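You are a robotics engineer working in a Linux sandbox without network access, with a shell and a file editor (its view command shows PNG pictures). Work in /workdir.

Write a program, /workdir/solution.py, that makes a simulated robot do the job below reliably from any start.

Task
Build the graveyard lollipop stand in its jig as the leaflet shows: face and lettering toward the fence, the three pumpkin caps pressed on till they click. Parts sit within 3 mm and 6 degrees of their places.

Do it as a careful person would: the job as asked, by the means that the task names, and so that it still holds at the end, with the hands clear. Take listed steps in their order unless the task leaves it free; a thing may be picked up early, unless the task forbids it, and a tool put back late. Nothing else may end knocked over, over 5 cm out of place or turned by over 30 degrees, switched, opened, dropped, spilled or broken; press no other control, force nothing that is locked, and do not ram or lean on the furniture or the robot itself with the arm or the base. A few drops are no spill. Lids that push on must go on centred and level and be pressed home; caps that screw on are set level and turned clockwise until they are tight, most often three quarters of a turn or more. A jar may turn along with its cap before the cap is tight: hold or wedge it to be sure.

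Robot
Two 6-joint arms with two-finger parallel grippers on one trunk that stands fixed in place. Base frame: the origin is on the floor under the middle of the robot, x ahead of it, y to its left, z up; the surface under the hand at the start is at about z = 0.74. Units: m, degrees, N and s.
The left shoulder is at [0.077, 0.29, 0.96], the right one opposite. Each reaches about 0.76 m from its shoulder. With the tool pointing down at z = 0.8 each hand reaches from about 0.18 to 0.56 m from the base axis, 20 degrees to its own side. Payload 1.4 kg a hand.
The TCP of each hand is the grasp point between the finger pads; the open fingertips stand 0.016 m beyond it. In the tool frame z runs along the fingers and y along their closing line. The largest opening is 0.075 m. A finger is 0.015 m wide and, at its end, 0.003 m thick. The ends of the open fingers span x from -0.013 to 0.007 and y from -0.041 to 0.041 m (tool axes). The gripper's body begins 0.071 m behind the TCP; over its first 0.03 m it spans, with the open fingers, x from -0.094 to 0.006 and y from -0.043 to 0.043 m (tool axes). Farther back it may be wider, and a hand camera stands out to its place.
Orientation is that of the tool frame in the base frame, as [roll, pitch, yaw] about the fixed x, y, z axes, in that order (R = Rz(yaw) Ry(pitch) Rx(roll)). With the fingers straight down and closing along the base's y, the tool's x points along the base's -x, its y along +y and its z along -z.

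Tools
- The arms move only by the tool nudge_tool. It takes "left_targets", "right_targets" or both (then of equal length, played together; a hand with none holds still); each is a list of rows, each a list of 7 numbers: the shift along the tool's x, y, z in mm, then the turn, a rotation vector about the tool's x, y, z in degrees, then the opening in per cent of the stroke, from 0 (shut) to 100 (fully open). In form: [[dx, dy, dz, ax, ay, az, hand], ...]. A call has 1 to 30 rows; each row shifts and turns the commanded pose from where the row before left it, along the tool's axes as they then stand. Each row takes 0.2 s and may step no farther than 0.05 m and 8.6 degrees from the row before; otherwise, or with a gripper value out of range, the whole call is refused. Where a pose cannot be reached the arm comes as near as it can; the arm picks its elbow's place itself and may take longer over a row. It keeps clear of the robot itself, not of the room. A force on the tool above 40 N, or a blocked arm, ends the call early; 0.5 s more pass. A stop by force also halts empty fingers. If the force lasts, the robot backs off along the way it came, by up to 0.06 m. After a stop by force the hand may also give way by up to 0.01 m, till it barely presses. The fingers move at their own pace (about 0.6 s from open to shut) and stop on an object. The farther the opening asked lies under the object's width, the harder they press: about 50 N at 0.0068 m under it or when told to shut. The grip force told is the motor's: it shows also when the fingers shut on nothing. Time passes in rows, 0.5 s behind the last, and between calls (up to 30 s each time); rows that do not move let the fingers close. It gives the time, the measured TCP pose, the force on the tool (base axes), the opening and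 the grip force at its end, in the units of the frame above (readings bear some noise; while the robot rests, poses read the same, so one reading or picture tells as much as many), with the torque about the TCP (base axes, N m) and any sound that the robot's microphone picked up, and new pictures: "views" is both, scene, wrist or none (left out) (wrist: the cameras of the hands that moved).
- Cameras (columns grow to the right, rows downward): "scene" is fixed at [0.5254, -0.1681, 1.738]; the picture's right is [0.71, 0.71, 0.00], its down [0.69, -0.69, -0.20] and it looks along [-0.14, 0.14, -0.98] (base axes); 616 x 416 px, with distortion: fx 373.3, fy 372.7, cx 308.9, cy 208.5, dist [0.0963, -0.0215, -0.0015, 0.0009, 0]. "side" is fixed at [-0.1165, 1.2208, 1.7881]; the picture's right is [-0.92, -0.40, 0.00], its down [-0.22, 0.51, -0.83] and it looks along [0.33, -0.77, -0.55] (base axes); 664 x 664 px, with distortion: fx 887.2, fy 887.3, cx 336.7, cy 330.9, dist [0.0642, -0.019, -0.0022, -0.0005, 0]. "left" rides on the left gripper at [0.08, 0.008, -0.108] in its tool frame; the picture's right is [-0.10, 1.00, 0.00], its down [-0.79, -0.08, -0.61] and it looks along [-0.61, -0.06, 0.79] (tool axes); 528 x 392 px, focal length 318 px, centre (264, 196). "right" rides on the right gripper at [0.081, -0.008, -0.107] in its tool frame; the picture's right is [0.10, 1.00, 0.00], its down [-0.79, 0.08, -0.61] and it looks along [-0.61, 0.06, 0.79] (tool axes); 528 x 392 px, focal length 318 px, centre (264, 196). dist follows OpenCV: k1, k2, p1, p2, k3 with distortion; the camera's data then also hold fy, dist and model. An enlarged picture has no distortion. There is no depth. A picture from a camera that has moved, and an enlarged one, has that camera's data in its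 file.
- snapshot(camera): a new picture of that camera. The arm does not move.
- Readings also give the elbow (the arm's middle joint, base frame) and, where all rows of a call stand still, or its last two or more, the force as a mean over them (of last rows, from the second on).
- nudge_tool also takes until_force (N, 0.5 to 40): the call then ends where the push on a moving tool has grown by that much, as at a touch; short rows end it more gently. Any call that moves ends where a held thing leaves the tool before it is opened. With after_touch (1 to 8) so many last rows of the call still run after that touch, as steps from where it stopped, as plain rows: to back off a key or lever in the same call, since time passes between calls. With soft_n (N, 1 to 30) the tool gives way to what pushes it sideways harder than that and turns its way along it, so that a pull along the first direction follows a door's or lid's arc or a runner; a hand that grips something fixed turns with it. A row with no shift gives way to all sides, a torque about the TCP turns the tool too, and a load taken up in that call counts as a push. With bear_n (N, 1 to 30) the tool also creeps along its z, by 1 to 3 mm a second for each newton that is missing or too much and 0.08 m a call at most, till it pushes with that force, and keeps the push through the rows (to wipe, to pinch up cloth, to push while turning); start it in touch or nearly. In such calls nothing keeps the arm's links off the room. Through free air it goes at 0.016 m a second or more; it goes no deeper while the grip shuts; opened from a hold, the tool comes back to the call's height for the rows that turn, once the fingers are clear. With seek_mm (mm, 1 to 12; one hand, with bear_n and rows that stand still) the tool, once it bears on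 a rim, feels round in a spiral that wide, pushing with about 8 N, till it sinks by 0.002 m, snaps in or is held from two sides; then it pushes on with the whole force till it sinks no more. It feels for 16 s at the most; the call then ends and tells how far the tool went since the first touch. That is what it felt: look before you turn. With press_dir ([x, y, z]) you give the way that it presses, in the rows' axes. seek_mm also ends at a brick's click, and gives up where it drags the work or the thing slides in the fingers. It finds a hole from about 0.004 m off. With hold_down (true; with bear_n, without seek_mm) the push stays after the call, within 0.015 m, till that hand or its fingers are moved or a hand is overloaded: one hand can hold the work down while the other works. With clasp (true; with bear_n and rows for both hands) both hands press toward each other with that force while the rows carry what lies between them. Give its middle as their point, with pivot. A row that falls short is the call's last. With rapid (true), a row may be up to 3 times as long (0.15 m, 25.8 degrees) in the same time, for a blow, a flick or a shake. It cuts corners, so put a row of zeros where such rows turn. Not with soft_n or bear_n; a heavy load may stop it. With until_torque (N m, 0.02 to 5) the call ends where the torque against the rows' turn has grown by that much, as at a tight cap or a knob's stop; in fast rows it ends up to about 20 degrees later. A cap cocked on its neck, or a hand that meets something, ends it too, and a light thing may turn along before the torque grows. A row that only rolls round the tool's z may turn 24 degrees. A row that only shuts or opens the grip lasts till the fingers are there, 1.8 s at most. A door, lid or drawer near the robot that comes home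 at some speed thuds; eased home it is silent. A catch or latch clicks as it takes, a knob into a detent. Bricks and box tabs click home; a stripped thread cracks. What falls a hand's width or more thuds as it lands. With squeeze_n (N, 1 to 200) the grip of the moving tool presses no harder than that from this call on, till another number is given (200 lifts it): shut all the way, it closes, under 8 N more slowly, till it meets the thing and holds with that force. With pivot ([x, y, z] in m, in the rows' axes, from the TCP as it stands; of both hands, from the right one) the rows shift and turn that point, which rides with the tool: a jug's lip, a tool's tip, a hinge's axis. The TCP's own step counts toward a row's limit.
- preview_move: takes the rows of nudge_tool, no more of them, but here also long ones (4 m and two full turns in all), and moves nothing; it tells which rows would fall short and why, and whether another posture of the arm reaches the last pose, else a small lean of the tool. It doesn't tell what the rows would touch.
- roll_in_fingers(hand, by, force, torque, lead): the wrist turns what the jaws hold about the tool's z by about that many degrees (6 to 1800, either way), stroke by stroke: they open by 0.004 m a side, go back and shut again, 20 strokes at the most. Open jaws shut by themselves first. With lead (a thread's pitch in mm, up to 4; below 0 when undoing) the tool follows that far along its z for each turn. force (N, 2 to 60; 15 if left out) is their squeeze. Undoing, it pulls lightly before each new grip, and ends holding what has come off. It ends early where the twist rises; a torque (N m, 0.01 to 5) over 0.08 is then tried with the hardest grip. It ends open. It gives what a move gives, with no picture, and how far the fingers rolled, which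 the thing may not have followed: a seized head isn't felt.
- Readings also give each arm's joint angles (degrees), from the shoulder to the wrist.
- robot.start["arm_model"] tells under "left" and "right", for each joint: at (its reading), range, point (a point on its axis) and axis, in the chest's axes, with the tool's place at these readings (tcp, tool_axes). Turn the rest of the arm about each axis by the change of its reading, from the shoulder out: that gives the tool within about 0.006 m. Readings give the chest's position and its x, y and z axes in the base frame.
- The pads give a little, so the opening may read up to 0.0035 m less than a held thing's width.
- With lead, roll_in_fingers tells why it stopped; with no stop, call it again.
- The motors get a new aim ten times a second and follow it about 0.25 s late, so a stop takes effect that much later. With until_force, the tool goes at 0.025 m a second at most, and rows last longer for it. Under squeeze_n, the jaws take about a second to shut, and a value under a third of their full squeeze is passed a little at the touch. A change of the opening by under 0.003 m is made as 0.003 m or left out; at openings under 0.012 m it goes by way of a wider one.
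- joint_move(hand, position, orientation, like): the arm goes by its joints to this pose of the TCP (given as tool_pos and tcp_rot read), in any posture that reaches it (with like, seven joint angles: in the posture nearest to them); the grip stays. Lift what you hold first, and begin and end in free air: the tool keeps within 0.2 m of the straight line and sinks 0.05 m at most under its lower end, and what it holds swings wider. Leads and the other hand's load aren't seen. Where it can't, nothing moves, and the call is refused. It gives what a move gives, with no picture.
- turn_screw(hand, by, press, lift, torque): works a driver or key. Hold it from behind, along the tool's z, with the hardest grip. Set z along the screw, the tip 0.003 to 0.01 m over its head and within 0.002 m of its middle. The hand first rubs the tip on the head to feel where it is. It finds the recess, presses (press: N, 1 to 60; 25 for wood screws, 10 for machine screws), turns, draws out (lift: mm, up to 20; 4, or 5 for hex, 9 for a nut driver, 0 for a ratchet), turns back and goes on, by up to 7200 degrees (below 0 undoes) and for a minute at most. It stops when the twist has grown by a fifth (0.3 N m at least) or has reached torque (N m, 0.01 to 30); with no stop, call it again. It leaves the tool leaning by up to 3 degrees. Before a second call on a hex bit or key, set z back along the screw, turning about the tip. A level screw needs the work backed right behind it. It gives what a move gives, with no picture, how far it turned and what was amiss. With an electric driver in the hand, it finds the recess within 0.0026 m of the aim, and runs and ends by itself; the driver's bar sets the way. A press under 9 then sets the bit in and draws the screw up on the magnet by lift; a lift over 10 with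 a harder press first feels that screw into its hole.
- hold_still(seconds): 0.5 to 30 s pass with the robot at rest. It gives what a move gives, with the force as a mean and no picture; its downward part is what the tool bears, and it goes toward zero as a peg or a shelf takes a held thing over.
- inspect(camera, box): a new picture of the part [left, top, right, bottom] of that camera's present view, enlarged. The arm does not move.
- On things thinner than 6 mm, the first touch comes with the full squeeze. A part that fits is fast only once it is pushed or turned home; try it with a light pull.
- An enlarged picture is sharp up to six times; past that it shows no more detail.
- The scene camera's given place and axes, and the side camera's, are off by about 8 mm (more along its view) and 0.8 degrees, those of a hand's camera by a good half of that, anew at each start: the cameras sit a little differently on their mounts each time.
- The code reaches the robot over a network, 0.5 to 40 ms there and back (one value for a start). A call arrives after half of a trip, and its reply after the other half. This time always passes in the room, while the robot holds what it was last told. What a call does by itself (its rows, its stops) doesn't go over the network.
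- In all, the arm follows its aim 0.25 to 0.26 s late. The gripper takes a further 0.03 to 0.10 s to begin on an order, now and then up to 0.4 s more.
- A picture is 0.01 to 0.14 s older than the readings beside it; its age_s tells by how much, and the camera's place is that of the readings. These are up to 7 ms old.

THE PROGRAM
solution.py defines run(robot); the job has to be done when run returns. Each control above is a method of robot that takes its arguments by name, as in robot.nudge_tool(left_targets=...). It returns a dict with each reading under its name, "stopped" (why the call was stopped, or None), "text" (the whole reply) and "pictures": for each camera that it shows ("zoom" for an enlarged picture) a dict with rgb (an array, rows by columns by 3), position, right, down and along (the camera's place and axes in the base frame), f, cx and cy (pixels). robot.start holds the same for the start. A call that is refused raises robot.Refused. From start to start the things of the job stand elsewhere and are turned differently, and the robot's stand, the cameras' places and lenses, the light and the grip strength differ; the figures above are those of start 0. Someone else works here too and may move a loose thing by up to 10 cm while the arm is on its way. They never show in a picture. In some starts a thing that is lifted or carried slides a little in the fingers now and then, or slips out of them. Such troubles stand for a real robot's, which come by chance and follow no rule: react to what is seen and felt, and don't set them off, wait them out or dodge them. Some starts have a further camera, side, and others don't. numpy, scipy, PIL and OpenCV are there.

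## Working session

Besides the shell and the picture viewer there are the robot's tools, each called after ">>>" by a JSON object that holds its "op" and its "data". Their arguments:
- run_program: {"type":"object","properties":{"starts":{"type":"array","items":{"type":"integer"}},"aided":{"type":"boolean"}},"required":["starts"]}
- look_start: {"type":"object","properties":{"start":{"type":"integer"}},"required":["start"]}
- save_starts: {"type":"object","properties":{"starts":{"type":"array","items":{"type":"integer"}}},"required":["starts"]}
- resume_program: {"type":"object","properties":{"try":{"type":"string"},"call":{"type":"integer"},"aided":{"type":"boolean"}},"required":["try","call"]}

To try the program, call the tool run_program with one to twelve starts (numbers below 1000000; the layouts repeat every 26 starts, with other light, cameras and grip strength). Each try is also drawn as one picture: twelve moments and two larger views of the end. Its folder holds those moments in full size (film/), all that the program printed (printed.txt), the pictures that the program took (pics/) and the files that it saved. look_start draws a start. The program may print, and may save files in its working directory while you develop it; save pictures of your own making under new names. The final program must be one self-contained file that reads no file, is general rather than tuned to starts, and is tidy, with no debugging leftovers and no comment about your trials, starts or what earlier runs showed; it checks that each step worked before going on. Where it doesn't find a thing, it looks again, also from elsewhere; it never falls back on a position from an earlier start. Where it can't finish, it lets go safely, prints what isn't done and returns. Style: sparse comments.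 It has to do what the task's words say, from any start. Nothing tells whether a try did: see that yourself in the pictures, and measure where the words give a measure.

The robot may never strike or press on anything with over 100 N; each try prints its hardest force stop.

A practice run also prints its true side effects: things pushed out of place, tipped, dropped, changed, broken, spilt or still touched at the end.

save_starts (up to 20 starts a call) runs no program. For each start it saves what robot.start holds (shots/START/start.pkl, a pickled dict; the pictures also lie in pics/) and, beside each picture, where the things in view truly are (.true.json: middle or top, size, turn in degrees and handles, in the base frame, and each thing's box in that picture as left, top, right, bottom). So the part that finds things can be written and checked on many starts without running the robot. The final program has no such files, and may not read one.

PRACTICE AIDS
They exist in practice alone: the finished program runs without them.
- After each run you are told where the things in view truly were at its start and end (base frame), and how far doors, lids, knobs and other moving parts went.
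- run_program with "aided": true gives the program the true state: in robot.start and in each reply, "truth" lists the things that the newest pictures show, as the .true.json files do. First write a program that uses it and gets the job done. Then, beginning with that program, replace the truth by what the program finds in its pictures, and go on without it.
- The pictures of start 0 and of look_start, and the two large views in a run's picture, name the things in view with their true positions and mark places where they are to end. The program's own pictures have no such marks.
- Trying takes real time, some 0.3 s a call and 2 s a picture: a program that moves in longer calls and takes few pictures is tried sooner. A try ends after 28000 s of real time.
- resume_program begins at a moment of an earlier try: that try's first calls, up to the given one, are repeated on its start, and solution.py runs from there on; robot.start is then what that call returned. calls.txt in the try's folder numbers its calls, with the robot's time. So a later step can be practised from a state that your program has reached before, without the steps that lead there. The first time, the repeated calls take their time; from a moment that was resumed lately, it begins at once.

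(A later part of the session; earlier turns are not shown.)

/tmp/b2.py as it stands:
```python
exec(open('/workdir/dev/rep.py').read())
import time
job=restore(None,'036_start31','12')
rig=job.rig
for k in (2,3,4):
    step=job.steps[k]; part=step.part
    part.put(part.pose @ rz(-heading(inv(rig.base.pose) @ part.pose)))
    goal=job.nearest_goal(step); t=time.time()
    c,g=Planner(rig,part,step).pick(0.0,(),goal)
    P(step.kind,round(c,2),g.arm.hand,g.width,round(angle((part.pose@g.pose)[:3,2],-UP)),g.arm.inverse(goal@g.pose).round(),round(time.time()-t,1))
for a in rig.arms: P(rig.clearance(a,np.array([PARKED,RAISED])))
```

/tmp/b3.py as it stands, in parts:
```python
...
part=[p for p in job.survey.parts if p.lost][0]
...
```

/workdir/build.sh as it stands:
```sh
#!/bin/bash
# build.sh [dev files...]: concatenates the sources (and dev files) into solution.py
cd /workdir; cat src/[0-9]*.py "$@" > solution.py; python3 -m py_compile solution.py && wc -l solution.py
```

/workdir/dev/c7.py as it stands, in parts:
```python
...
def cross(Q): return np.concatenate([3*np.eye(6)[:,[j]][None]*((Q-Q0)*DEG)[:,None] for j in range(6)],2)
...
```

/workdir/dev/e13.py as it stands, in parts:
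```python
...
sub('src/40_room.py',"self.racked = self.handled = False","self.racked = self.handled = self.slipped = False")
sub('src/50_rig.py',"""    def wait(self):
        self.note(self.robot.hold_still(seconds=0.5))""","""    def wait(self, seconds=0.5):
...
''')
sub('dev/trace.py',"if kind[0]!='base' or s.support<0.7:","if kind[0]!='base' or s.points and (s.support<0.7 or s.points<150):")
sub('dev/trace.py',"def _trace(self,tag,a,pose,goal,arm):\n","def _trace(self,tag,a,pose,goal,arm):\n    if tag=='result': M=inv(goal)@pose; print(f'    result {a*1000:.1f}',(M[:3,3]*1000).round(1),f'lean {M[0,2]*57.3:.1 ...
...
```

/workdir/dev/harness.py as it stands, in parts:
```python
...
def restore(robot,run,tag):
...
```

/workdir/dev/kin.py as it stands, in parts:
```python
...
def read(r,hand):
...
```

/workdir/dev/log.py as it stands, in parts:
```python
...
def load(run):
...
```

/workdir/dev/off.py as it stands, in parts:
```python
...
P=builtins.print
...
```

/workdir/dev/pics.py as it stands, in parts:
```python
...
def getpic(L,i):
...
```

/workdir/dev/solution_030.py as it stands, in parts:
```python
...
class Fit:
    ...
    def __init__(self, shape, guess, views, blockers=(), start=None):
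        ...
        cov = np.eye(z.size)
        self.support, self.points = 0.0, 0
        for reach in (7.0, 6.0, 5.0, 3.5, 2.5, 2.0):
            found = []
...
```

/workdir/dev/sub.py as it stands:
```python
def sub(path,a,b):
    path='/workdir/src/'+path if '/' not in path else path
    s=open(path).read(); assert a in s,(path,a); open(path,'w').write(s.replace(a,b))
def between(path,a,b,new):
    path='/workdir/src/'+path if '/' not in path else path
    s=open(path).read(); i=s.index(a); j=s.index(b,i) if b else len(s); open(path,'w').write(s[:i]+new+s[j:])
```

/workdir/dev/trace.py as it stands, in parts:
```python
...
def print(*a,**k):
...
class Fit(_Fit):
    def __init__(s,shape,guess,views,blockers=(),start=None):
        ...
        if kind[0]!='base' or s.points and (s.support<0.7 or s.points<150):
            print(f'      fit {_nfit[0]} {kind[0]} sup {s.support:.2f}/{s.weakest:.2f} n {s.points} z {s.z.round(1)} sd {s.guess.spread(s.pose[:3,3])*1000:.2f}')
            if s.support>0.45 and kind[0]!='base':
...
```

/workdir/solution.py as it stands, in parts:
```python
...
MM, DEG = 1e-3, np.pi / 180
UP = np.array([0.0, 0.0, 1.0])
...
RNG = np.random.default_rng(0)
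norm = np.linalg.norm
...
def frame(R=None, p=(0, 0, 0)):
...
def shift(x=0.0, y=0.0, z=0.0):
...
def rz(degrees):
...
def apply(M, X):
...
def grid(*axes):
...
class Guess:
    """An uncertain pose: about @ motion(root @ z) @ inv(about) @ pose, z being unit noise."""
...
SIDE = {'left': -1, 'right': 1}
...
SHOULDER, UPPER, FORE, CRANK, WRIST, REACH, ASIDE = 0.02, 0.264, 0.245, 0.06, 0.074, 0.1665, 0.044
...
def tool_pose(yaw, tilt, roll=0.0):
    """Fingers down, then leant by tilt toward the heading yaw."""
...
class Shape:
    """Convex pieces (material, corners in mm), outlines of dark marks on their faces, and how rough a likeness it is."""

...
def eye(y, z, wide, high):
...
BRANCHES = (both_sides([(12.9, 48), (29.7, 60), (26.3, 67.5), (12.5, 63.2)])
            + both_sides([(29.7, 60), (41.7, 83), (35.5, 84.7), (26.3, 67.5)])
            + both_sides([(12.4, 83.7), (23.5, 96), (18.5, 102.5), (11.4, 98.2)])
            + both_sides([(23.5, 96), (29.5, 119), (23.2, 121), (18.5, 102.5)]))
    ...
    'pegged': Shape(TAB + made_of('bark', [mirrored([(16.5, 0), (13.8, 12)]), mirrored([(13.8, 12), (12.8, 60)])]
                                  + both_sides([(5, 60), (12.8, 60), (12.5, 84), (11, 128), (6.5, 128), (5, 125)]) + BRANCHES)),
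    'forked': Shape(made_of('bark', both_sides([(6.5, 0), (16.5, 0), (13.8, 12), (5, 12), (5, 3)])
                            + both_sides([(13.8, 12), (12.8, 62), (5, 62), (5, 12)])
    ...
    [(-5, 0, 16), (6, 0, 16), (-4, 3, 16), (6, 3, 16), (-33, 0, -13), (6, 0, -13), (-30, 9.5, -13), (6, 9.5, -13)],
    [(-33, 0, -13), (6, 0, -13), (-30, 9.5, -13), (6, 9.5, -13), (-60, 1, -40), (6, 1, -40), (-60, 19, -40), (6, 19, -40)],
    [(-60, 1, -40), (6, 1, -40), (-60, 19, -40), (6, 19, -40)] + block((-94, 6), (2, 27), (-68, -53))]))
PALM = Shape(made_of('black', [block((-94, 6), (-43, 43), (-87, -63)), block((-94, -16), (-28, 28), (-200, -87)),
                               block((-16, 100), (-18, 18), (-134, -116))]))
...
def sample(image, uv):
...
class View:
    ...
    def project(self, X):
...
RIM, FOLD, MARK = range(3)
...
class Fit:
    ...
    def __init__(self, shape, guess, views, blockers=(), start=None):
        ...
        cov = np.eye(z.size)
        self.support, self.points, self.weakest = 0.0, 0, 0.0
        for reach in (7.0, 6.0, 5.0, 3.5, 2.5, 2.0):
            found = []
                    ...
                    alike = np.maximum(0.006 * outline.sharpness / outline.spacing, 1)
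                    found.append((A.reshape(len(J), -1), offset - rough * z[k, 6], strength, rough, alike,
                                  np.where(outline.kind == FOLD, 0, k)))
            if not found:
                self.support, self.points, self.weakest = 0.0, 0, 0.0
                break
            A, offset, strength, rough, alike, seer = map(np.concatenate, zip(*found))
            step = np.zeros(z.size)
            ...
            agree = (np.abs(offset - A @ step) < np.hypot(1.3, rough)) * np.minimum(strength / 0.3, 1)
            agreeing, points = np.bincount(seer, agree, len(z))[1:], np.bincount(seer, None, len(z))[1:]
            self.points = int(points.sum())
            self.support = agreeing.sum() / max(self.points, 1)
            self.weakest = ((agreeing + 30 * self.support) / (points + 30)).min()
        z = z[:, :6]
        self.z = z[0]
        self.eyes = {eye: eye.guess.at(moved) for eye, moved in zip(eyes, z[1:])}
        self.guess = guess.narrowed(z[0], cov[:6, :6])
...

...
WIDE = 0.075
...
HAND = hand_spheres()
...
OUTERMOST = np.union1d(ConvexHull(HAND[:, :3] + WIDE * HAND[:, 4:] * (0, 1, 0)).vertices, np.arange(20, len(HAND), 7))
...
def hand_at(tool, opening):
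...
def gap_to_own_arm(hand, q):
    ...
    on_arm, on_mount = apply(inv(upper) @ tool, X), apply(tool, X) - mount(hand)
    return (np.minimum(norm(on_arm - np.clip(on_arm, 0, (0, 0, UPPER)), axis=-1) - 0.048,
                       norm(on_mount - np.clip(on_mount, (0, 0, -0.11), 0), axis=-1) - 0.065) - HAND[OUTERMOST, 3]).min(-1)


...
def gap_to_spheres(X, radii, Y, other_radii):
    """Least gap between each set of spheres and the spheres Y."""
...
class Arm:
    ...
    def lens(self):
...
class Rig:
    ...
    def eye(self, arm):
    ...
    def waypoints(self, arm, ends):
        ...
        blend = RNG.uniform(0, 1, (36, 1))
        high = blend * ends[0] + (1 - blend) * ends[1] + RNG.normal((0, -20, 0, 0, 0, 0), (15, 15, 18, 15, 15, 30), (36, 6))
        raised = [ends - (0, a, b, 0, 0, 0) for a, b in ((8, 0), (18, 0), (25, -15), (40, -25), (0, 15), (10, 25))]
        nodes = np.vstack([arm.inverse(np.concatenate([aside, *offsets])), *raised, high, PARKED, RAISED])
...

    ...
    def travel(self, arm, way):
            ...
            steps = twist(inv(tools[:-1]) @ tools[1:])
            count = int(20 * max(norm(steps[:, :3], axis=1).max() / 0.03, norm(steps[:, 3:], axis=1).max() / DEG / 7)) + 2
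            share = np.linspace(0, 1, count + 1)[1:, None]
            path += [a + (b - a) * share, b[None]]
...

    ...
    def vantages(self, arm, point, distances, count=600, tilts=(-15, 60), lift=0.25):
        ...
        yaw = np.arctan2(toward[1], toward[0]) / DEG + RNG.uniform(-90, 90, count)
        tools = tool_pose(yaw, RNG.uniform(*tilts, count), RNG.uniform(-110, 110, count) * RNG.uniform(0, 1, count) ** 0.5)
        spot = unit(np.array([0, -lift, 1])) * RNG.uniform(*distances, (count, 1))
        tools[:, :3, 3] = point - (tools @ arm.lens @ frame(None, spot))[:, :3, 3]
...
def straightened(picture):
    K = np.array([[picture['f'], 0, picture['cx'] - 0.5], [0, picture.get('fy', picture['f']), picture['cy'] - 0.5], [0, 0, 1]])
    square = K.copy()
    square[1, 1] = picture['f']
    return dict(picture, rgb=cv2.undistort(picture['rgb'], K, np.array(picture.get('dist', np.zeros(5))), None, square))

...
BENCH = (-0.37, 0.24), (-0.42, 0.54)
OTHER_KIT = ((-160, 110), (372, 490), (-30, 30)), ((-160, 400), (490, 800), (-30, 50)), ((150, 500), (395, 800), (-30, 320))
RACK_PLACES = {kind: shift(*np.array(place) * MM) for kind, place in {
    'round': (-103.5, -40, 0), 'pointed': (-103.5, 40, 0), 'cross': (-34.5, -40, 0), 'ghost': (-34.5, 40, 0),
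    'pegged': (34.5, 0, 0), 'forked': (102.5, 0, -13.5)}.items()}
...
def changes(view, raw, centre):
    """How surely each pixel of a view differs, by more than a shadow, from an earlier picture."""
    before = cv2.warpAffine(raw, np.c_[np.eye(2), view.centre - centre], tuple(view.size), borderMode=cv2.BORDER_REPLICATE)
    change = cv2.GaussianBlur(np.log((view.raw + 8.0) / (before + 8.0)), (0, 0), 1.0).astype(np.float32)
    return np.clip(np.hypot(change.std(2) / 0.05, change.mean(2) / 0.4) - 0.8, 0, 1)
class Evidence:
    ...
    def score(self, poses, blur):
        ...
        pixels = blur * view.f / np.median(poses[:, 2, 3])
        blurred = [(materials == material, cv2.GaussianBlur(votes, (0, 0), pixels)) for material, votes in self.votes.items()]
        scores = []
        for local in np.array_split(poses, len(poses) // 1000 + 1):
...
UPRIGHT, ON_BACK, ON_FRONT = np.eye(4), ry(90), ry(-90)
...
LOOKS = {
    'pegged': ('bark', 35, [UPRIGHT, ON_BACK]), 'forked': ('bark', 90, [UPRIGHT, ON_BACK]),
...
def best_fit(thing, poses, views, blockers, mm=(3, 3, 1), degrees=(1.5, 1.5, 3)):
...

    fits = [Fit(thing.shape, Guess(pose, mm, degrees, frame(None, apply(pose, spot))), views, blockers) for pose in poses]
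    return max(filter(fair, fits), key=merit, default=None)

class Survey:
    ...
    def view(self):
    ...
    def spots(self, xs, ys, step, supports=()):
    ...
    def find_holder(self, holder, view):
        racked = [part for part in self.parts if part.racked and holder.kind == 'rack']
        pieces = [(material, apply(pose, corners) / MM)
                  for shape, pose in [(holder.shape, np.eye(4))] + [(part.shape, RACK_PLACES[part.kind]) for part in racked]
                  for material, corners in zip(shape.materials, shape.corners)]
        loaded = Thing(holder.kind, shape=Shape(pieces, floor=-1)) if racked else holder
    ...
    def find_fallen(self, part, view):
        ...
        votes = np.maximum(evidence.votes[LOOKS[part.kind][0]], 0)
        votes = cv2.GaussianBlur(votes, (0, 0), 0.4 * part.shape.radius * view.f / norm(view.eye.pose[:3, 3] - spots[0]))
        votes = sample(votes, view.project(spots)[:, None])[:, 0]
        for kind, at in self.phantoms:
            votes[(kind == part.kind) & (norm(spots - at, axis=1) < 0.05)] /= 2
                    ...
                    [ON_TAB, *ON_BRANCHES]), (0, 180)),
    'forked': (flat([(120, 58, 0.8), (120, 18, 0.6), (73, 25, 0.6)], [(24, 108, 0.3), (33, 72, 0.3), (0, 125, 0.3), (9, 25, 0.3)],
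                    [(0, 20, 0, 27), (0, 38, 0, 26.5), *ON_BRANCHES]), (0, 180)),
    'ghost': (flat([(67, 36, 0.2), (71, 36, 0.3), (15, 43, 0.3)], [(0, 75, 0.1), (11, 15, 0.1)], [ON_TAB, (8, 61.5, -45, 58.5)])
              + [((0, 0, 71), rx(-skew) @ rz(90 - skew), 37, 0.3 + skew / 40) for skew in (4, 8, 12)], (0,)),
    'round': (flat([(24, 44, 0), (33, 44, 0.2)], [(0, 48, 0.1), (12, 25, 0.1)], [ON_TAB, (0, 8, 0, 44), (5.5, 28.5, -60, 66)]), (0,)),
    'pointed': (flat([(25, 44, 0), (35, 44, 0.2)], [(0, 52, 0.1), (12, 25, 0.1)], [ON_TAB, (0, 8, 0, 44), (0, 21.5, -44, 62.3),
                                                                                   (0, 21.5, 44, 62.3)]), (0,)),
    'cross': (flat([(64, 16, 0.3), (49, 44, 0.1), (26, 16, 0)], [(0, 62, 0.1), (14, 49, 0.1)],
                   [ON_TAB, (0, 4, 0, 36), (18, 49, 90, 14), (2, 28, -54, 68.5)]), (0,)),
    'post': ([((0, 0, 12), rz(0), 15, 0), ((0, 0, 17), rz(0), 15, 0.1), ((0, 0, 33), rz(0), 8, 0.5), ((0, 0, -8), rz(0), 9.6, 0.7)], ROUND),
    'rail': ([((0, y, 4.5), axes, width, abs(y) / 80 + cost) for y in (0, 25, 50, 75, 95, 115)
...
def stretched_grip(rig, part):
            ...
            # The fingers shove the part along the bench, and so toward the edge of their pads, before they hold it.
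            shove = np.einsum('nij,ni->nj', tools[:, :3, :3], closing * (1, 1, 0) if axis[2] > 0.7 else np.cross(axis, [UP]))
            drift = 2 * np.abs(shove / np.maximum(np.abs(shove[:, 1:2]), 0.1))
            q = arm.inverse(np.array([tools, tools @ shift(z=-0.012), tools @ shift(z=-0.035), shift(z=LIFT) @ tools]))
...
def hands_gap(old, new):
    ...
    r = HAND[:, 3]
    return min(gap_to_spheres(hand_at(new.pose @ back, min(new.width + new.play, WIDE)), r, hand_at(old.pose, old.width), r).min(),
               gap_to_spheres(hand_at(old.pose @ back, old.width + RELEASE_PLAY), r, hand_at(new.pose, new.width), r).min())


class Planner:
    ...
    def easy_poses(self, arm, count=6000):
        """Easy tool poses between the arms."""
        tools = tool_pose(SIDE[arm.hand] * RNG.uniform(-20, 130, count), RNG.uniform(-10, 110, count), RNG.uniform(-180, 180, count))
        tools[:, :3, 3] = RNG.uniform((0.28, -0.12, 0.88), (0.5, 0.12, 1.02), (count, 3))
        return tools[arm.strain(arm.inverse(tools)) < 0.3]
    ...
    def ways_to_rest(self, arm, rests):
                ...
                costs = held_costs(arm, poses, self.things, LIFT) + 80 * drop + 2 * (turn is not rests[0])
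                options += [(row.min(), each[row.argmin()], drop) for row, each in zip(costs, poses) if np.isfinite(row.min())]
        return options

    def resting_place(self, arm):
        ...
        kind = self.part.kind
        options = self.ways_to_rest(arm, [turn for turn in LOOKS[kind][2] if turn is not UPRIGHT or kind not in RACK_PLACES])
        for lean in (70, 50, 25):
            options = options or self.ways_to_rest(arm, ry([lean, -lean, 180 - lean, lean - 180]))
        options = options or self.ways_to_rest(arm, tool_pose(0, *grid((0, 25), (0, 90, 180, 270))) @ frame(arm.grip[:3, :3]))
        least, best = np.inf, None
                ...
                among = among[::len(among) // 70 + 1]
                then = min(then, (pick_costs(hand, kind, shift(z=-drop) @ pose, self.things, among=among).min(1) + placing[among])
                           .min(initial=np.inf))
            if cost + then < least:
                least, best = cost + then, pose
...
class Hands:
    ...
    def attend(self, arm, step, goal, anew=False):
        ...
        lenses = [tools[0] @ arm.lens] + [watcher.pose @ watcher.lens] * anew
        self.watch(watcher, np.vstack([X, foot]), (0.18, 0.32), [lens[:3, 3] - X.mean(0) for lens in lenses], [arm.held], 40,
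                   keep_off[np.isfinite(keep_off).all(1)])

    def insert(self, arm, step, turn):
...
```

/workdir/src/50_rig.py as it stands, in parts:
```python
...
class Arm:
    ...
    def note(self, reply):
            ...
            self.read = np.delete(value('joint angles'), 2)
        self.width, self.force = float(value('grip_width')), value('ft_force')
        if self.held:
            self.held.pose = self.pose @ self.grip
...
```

```bash
cd /workdir && cat > /tmp/p6.py <<'EOF'
import sys,re,glob; sys.path.insert(0,'dev')
from sub import sub
def S(f,a,b): sub(glob.glob(f'src/{f}_*.py')[0],a,b)
S('30','''        self.support, self.points, self.weakest = 0.0, 0, 0.0
        for reach''','''        self.support, self.points = 0.0, 0
        for reach''')
S('30','''                self.support, self.points, self.weakest = 0.0, 0, 0.0
''','''                self.support, self.points = 0.0, 0
''')
S('30','''                    found.append((A.reshape(len(J), -1), offset - rough * z[k, 6], strength, rough, alike,
                                  np.where(outline.kind == FOLD, 0, k)))
''','''                    found.append((A.reshape(len(J), -1), offset - rough * z[k, 6], strength, rough, alike,
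                                  outline.kind != FOLD))
''')
S('30',"rough, alike, seer = map","rough, alike, telling = map")
S('30','''            agreeing, points = np.bincount(seer, agree, len(z))[1:], np.bincount(seer, None, len(z))[1:]
            self.points = int(points.sum())
            self.support = agreeing.sum() / max(self.points, 1)
            self.weakest = ((agreeing + 30 * self.support) / (points + 30)).min()
''','''            self.points = int(telling.sum())
            self.support = agree[telling].sum() / max(self.points, 1)
''')
S('30','''        self.z = z[0]
''','''        self.z = z[0]  # dev
''')
S('20','"""Convex pieces (material, corners in mm), outlines of dark marks on their faces, and how rough a likeness it is."""','"""Convex pieces (material, corners in mm), outlines of dark marks on them, and how rough a likeness it is."""')
S('20','''(5, 125)]) + BRANCHES)),''','''(5, 125)])
                                  + BRANCHES)),''')
S('20','''(6, 9.5, -13), (-60, 1, -40), (6, 1, -40), (-60, 19, -40), (6, 19, -40)],
''','''(6, 9.5, -13),
     (-60, 1, -40), (6, 1, -40), (-60, 19, -40), (6, 19, -40)],
''')
S('40','''    return (np.minimum(norm(on_arm - np.clip(on_arm, 0, (0, 0, UPPER)), axis=-1) - 0.048,
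                       norm(on_mount - np.clip(on_mount, (0, 0, -0.11), 0), axis=-1) - 0.065) - HAND[OUTERMOST, 3]).min(-1)
''','''    gaps = np.minimum(norm(on_arm - np.clip(on_arm, 0, (0, 0, UPPER)), axis=-1) - 0.048,
                      norm(on_mount - np.clip(on_mount, (0, 0, -0.11), 0), axis=-1) - 0.065)
    return (gaps - HAND[OUTERMOST, 3]).min(-1)
''')
S('50','''        high = blend * ends[0] + (1 - blend) * ends[1] + RNG.normal((0, -20, 0, 0, 0, 0), (15, 15, 18, 15, 15, 30), (36, 6))
''','''        high = RNG.normal(blend * ends[0] + (1 - blend) * ends[1] - (0, 20, 0, 0, 0, 0), (15, 15, 18, 15, 15, 30))
''')
S('50','''            count = int(20 * max(norm(steps[:, :3], axis=1).max() / 0.03, norm(steps[:, 3:], axis=1).max() / DEG / 7)) + 2
''','''            count = int(20 * (norm(steps.reshape(-1, 2, 3), axis=2) / (0.03, 7 * DEG)).max()) + 2
''')
S('50','''        tools = tool_pose(yaw, RNG.uniform(*tilts, count), RNG.uniform(-110, 110, count) * RNG.uniform(0, 1, count) ** 0.5)
''','''        roll = RNG.uniform(-110, 110, count) * RNG.uniform(0, 1, count) ** 0.5
        tools = tool_pose(yaw, RNG.uniform(*tilts, count), roll)
''')
S('55','''    K = np.array([[picture['f'], 0, picture['cx'] - 0.5], [0, picture.get('fy', picture['f']), picture['cy'] - 0.5], [0, 0, 1]])
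    square = K.copy()
    square[1, 1] = picture['f']
''','''    square = np.array([[picture['f'], 0, picture['cx'] - 0.5], [0, picture['f'], picture['cy'] - 0.5], [0, 0, 1]])
    K = square.copy()
    K[1, 1] = picture.get('fy', picture['f'])
''')
S('60','''OTHER_KIT = ((-160, 110), (372, 490), (-30, 30)), ((-160, 400), (490, 800), (-30, 50)), ((150, 500), (395, 800), (-30, 320))
''','''OTHER_KIT = [((-160, 110), (372, 490), (-30, 30)), ((-160, 400), (490, 800), (-30, 50)),
             ((150, 500), (395, 800), (-30, 320))]
''')
S('62','''tuple(view.size), borderMode=cv2.BORDER_REPLICATE)''','''tuple(view.size),
                            borderMode=cv2.BORDER_REPLICATE)''')
S('62','''pixels)) for material, votes in self.votes.items()]''','''pixels))
                   for material, votes in self.votes.items()]''')
S('65','''    fits = [Fit(thing.shape, Guess(pose, mm, degrees, frame(None, apply(pose, spot))), views, blockers) for pose in poses]
''','''    guesses = [Guess(pose, mm, degrees, frame(None, apply(pose, spot))) for pose in poses]
    fits = [Fit(thing.shape, guess, views, blockers) for guess in guesses]
''')
S('65','''        pieces = [(material, apply(pose, corners) / MM)
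                  for shape, pose in [(holder.shape, np.eye(4))] + [(part.shape, RACK_PLACES[part.kind]) for part in racked]
''','''        solids = [(holder.shape, np.eye(4))] + [(part.shape, RACK_PLACES[part.kind]) for part in racked]
        pieces = [(material, apply(pose, corners) / MM) for shape, pose in solids
''')
S('65','''        votes = cv2.GaussianBlur(votes, (0, 0), 0.4 * part.shape.radius * view.f / norm(view.eye.pose[:3, 3] - spots[0]))
        votes = sample(votes, view.project(spots)[:, None])[:, 0]
''','''        blur = 0.4 * part.shape.radius * view.f / norm(view.eye.pose[:3, 3] - spots[0])
        votes = sample(cv2.GaussianBlur(votes, (0, 0), blur), view.project(spots)[:, None])[:, 0]
''')
S('70','''(73, 25, 0.6)], [(24, 108, 0.3), (33, 72, 0.3), (0, 125, 0.3), (9, 25, 0.3)],''','''(73, 25, 0.6)],
                    [(24, 108, 0.3), (33, 72, 0.3), (0, 125, 0.3), (9, 25, 0.3)],''')
S('70','''(11, 15, 0.1)], [ON_TAB, (8, 61.5, -45, 58.5)])''','''(11, 15, 0.1)],
                   [ON_TAB, (8, 61.5, -45, 58.5)])''')
S('70','''(12, 25, 0.1)], [ON_TAB, (0, 8, 0, 44), (5.5, 28.5, -60, 66)]), (0,)),''','''(12, 25, 0.1)],
                   [ON_TAB, (0, 8, 0, 44), (5.5, 28.5, -60, 66)]), (0,)),''')
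S('70','''(12, 25, 0.1)], [ON_TAB, (0, 8, 0, 44), (0, 21.5, -44, 62.3),
                                                                                   (0, 21.5, 44, 62.3)]), (0,)),''','''(12, 25, 0.1)],
                     [ON_TAB, (0, 8, 0, 44), (0, 21.5, -44, 62.3), (0, 21.5, 44, 62.3)]), (0,)),''')
S('70','''[((0, 0, 12), rz(0), 15, 0), ((0, 0, 17), rz(0), 15, 0.1), ((0, 0, 33), rz(0), 8, 0.5), ((0, 0, -8), rz(0), 9.6, 0.7)], ROUND),''','''[((0, 0, z), rz(0), width, cost)
              for z, width, cost in ((12, 15, 0), (17, 15, 0.1), (33, 8, 0.5), (-8, 9.6, 0.7))], ROUND),''')
S('70','''            shove = np.einsum('nij,ni->nj', tools[:, :3, :3], closing * (1, 1, 0) if axis[2] > 0.7 else np.cross(axis, [UP]))
''','''            shove = closing * (1, 1, 0) if axis[2] > 0.7 else np.cross(axis, [UP])
            shove = np.einsum('nij,ni->nj', tools[:, :3, :3], shove)
''')
S('70','''    return min(gap_to_spheres(hand_at(new.pose @ back, min(new.width + new.play, WIDE)), r, hand_at(old.pose, old.width), r).min(),
               gap_to_spheres(hand_at(old.pose @ back, old.width + RELEASE_PLAY), r, hand_at(new.pose, new.width), r).min())
''','''    coming = hand_at(new.pose @ back, min(new.width + new.play, WIDE))
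    going = hand_at(old.pose @ back, old.width + RELEASE_PLAY)
    return min(gap_to_spheres(coming, r, hand_at(old.pose, old.width), r).min(),
               gap_to_spheres(going, r, hand_at(new.pose, new.width), r).min())
''')
S('70','''        tools = tool_pose(SIDE[arm.hand] * RNG.uniform(-20, 130, count), RNG.uniform(-10, 110, count), RNG.uniform(-180, 180, count))
''','''        yaw, tilt, roll = RNG.uniform((-20, -10, -180), (130, 110, 180), (count, 3)).T
        tools = tool_pose(SIDE[arm.hand] * yaw, tilt, roll)
''')
S('70','''drop) for row, each in zip(costs, poses) if np.isfinite(row.min())]''','''drop) for row, each in zip(costs, poses)
                            if np.isfinite(row.min())]''')
S('70','''        options = self.ways_to_rest(arm, [turn for turn in LOOKS[kind][2] if turn is not UPRIGHT or kind not in RACK_PLACES])
''','''        stable = [turn for turn in LOOKS[kind][2] if turn is not UPRIGHT or kind not in RACK_PLACES]
        as_held = tool_pose(0, *grid((0, 25), (0, 90, 180, 270))) @ frame(arm.grip[:3, :3])
        options = self.ways_to_rest(arm, stable)
''')
S('70','''self.ways_to_rest(arm, tool_pose(0, *grid((0, 25), (0, 90, 180, 270))) @ frame(arm.grip[:3, :3]))''','''self.ways_to_rest(arm, as_held)''')
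S('70','''                then = min(then, (pick_costs(hand, kind, shift(z=-drop) @ pose, self.things, among=among).min(1) + placing[among])
                           .min(initial=np.inf))
''','''                picking = pick_costs(hand, kind, shift(z=-drop) @ pose, self.things, among=among).min(1)
                then = (picking + placing[among]).min(initial=then)
''')
S('80','''        self.watch(watcher, np.vstack([X, foot]), (0.18, 0.32), [lens[:3, 3] - X.mean(0) for lens in lenses], [arm.held], 40,
                   keep_off[np.isfinite(keep_off).all(1)])
''','''        self.watch(watcher, np.vstack([X, foot]), (0.18, 0.32), [lens[:3, 3] - X.mean(0) for lens in lenses],
                   [arm.held], 40, keep_off[np.isfinite(keep_off).all(1)])
''')
sub('dev/trace.py',"/{s.weakest:.2f}","")
EOF
python3 /tmp/p6.py && cat > final.sh <<'EOF'
#!/bin/bash
# final.sh: the program without its development lines
cd /workdir; cat src/[0-9]*.py | grep -v "# dev$" > solution.py; python3 -m py_compile solution.py && wc -l solution.py
EOF
chmod +x final.sh; ./final.sh; awk 'length>120' solution.py | wc -l; grep -n "print(" solution.py; python3 - <<'EOF'
import ast,re
t=open('/workdir/solution.py').read(); T=ast.parse(t)
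names=set()
for n in ast.walk(T):
    if isinstance(n,(ast.FunctionDef,ast.ClassDef)): names.add(n.name)
for n in T.body:
    if isinstance(n,ast.Assign):
        for x in ast.walk(n.targets[0]):
            if isinstance(x,ast.Name): names.add(x.id)
print('unused:',[k for k in names if len(re.findall(r'\b'+k+r'\b',t))<2])
attrs=set(re.findall(r'self\.(\w+)',t)); print('attrs once:',[k for k in attrs if len(re.findall(r'\.'+k+r'\b',t))<2])
EOF
./build.sh dev/trace.py dev/harness.py; python3 /tmp/b2.py; python3 /tmp/b3.py | head -6
```

```text
2867 solution.py
0
2598:                print(trouble)
2865:        print(trouble)
2867:    print('Not done: ' + ', '.join(left) if left else 'The stand is built.')
unused: ['__len__', 'run']
attrs once: ['place', 'choose', 'circle', 'adjust', 'meeting', 'free_spots', 'draw_out', 'fetch', 'hand_over', 'press_home', 'force', 'find_holder', 'way_out', 'easy_poses', 'plumb', 'waypoints', 'straight', 'find_fallen', 'vantage', 'bring_forward', 'reseat', 'review']
2996 solution.py
yellow 1.17 left 0.026000000000000002 26 [ 18.  51.  72.  31.  87. 106.] 2.6
purple 4.47 right 0.026000000000000002 37 [ 34.  63.  48.  31.  87. -46.] 2.5
red 1.84 left 0.026000000000000002 48 [ 22.  65.  47.  33.  51. -41.] 3.3
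[0.025 0.025]
[0.025 0.025]
  find None
1556 True
  find (np.float64(0.3), array([ 14., -86.,   8.]))
1560 True
  find None
2107 True
```

```bash
cd /workdir && python3 - <<'EOF'
import sys; sys.path.insert(0,'dev')
from sub import sub
sub('src/50_rig.py','''        self.width, self.force = float(value('grip_width')), value('ft_force')
''','''        self.width = float(value('grip_width'))
        self.force = value('ft_force')  # dev
''')
EOF
./build.sh dev/trace.py dev/harness.py; cat > /tmp/b6.py <<'EOF'
exec(open('/workdir/dev/rep.py').read())
import time
job=restore(None,'037_start56','w'); rig=job.rig
sent=[]
rig.follow=lambda arm,path,*a,**k: sent.append(path)
rig.miss=lambda *a:0
for k in (1,3):
    step=job.steps[k]; job.choose(step); part=step.part; t=time.time()
    if k==1: job.steps[0].part=Thing('pegged',rig.base.pose@job.steps[0].at)
    pl=Planner(rig,part,step); c,g=pl.pick()
    P(step.kind,c,time.time()-t)
    g=g or job.rough_grip(part)
    arm=g.arm; q=job.vantage(arm,skin_of(part),(0.2,0.3)); rig.move(arm,q); P(len(sent[-1]))
    arm.held,arm.grip,arm.span=part,inv(g.settled),g.width
    P(pl.resting_place(arm)[:3,3],(pl.onward(arm.hold()) or [0])[0]); arm.held=None
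L=load('037_start56'); P(straightened(getpic(L,[i for i in range(140) if L[i][0]=='snapshot' and L[i][1]['camera']=='scene'][-1]))['rgb'].shape)
EOF
python3 /tmp/b6.py; python3 /tmp/b5.py | head -1; cp -r src dev/src_038; du -sh runs; df -h /workdir | tail -1
```

```text
2997 solution.py
forked 5.910806907388745 4.60764479637146
18
[ 0.322 -0.356  0.774] 5.074054832811551
purple inf 1.3783705234527588
24
[ 0.284 -0.152  0.742] 2.495675934671691
(416, 616, 3)
037_start41 6 [1278  981] ['ra:1.00', 'ye:0.59', 'pu:0.80', 're:0.79', 'po:0.33', 'po:0.33', 'po:0.33', 'ca:0.64', 'ca:0.55', 'ca:0.54'] [1, 0, 0, -1, -1, -1, 0, 0, 0, 1] 11
14G	runs
/dev/vda        252G   15G   67G  19% /
```

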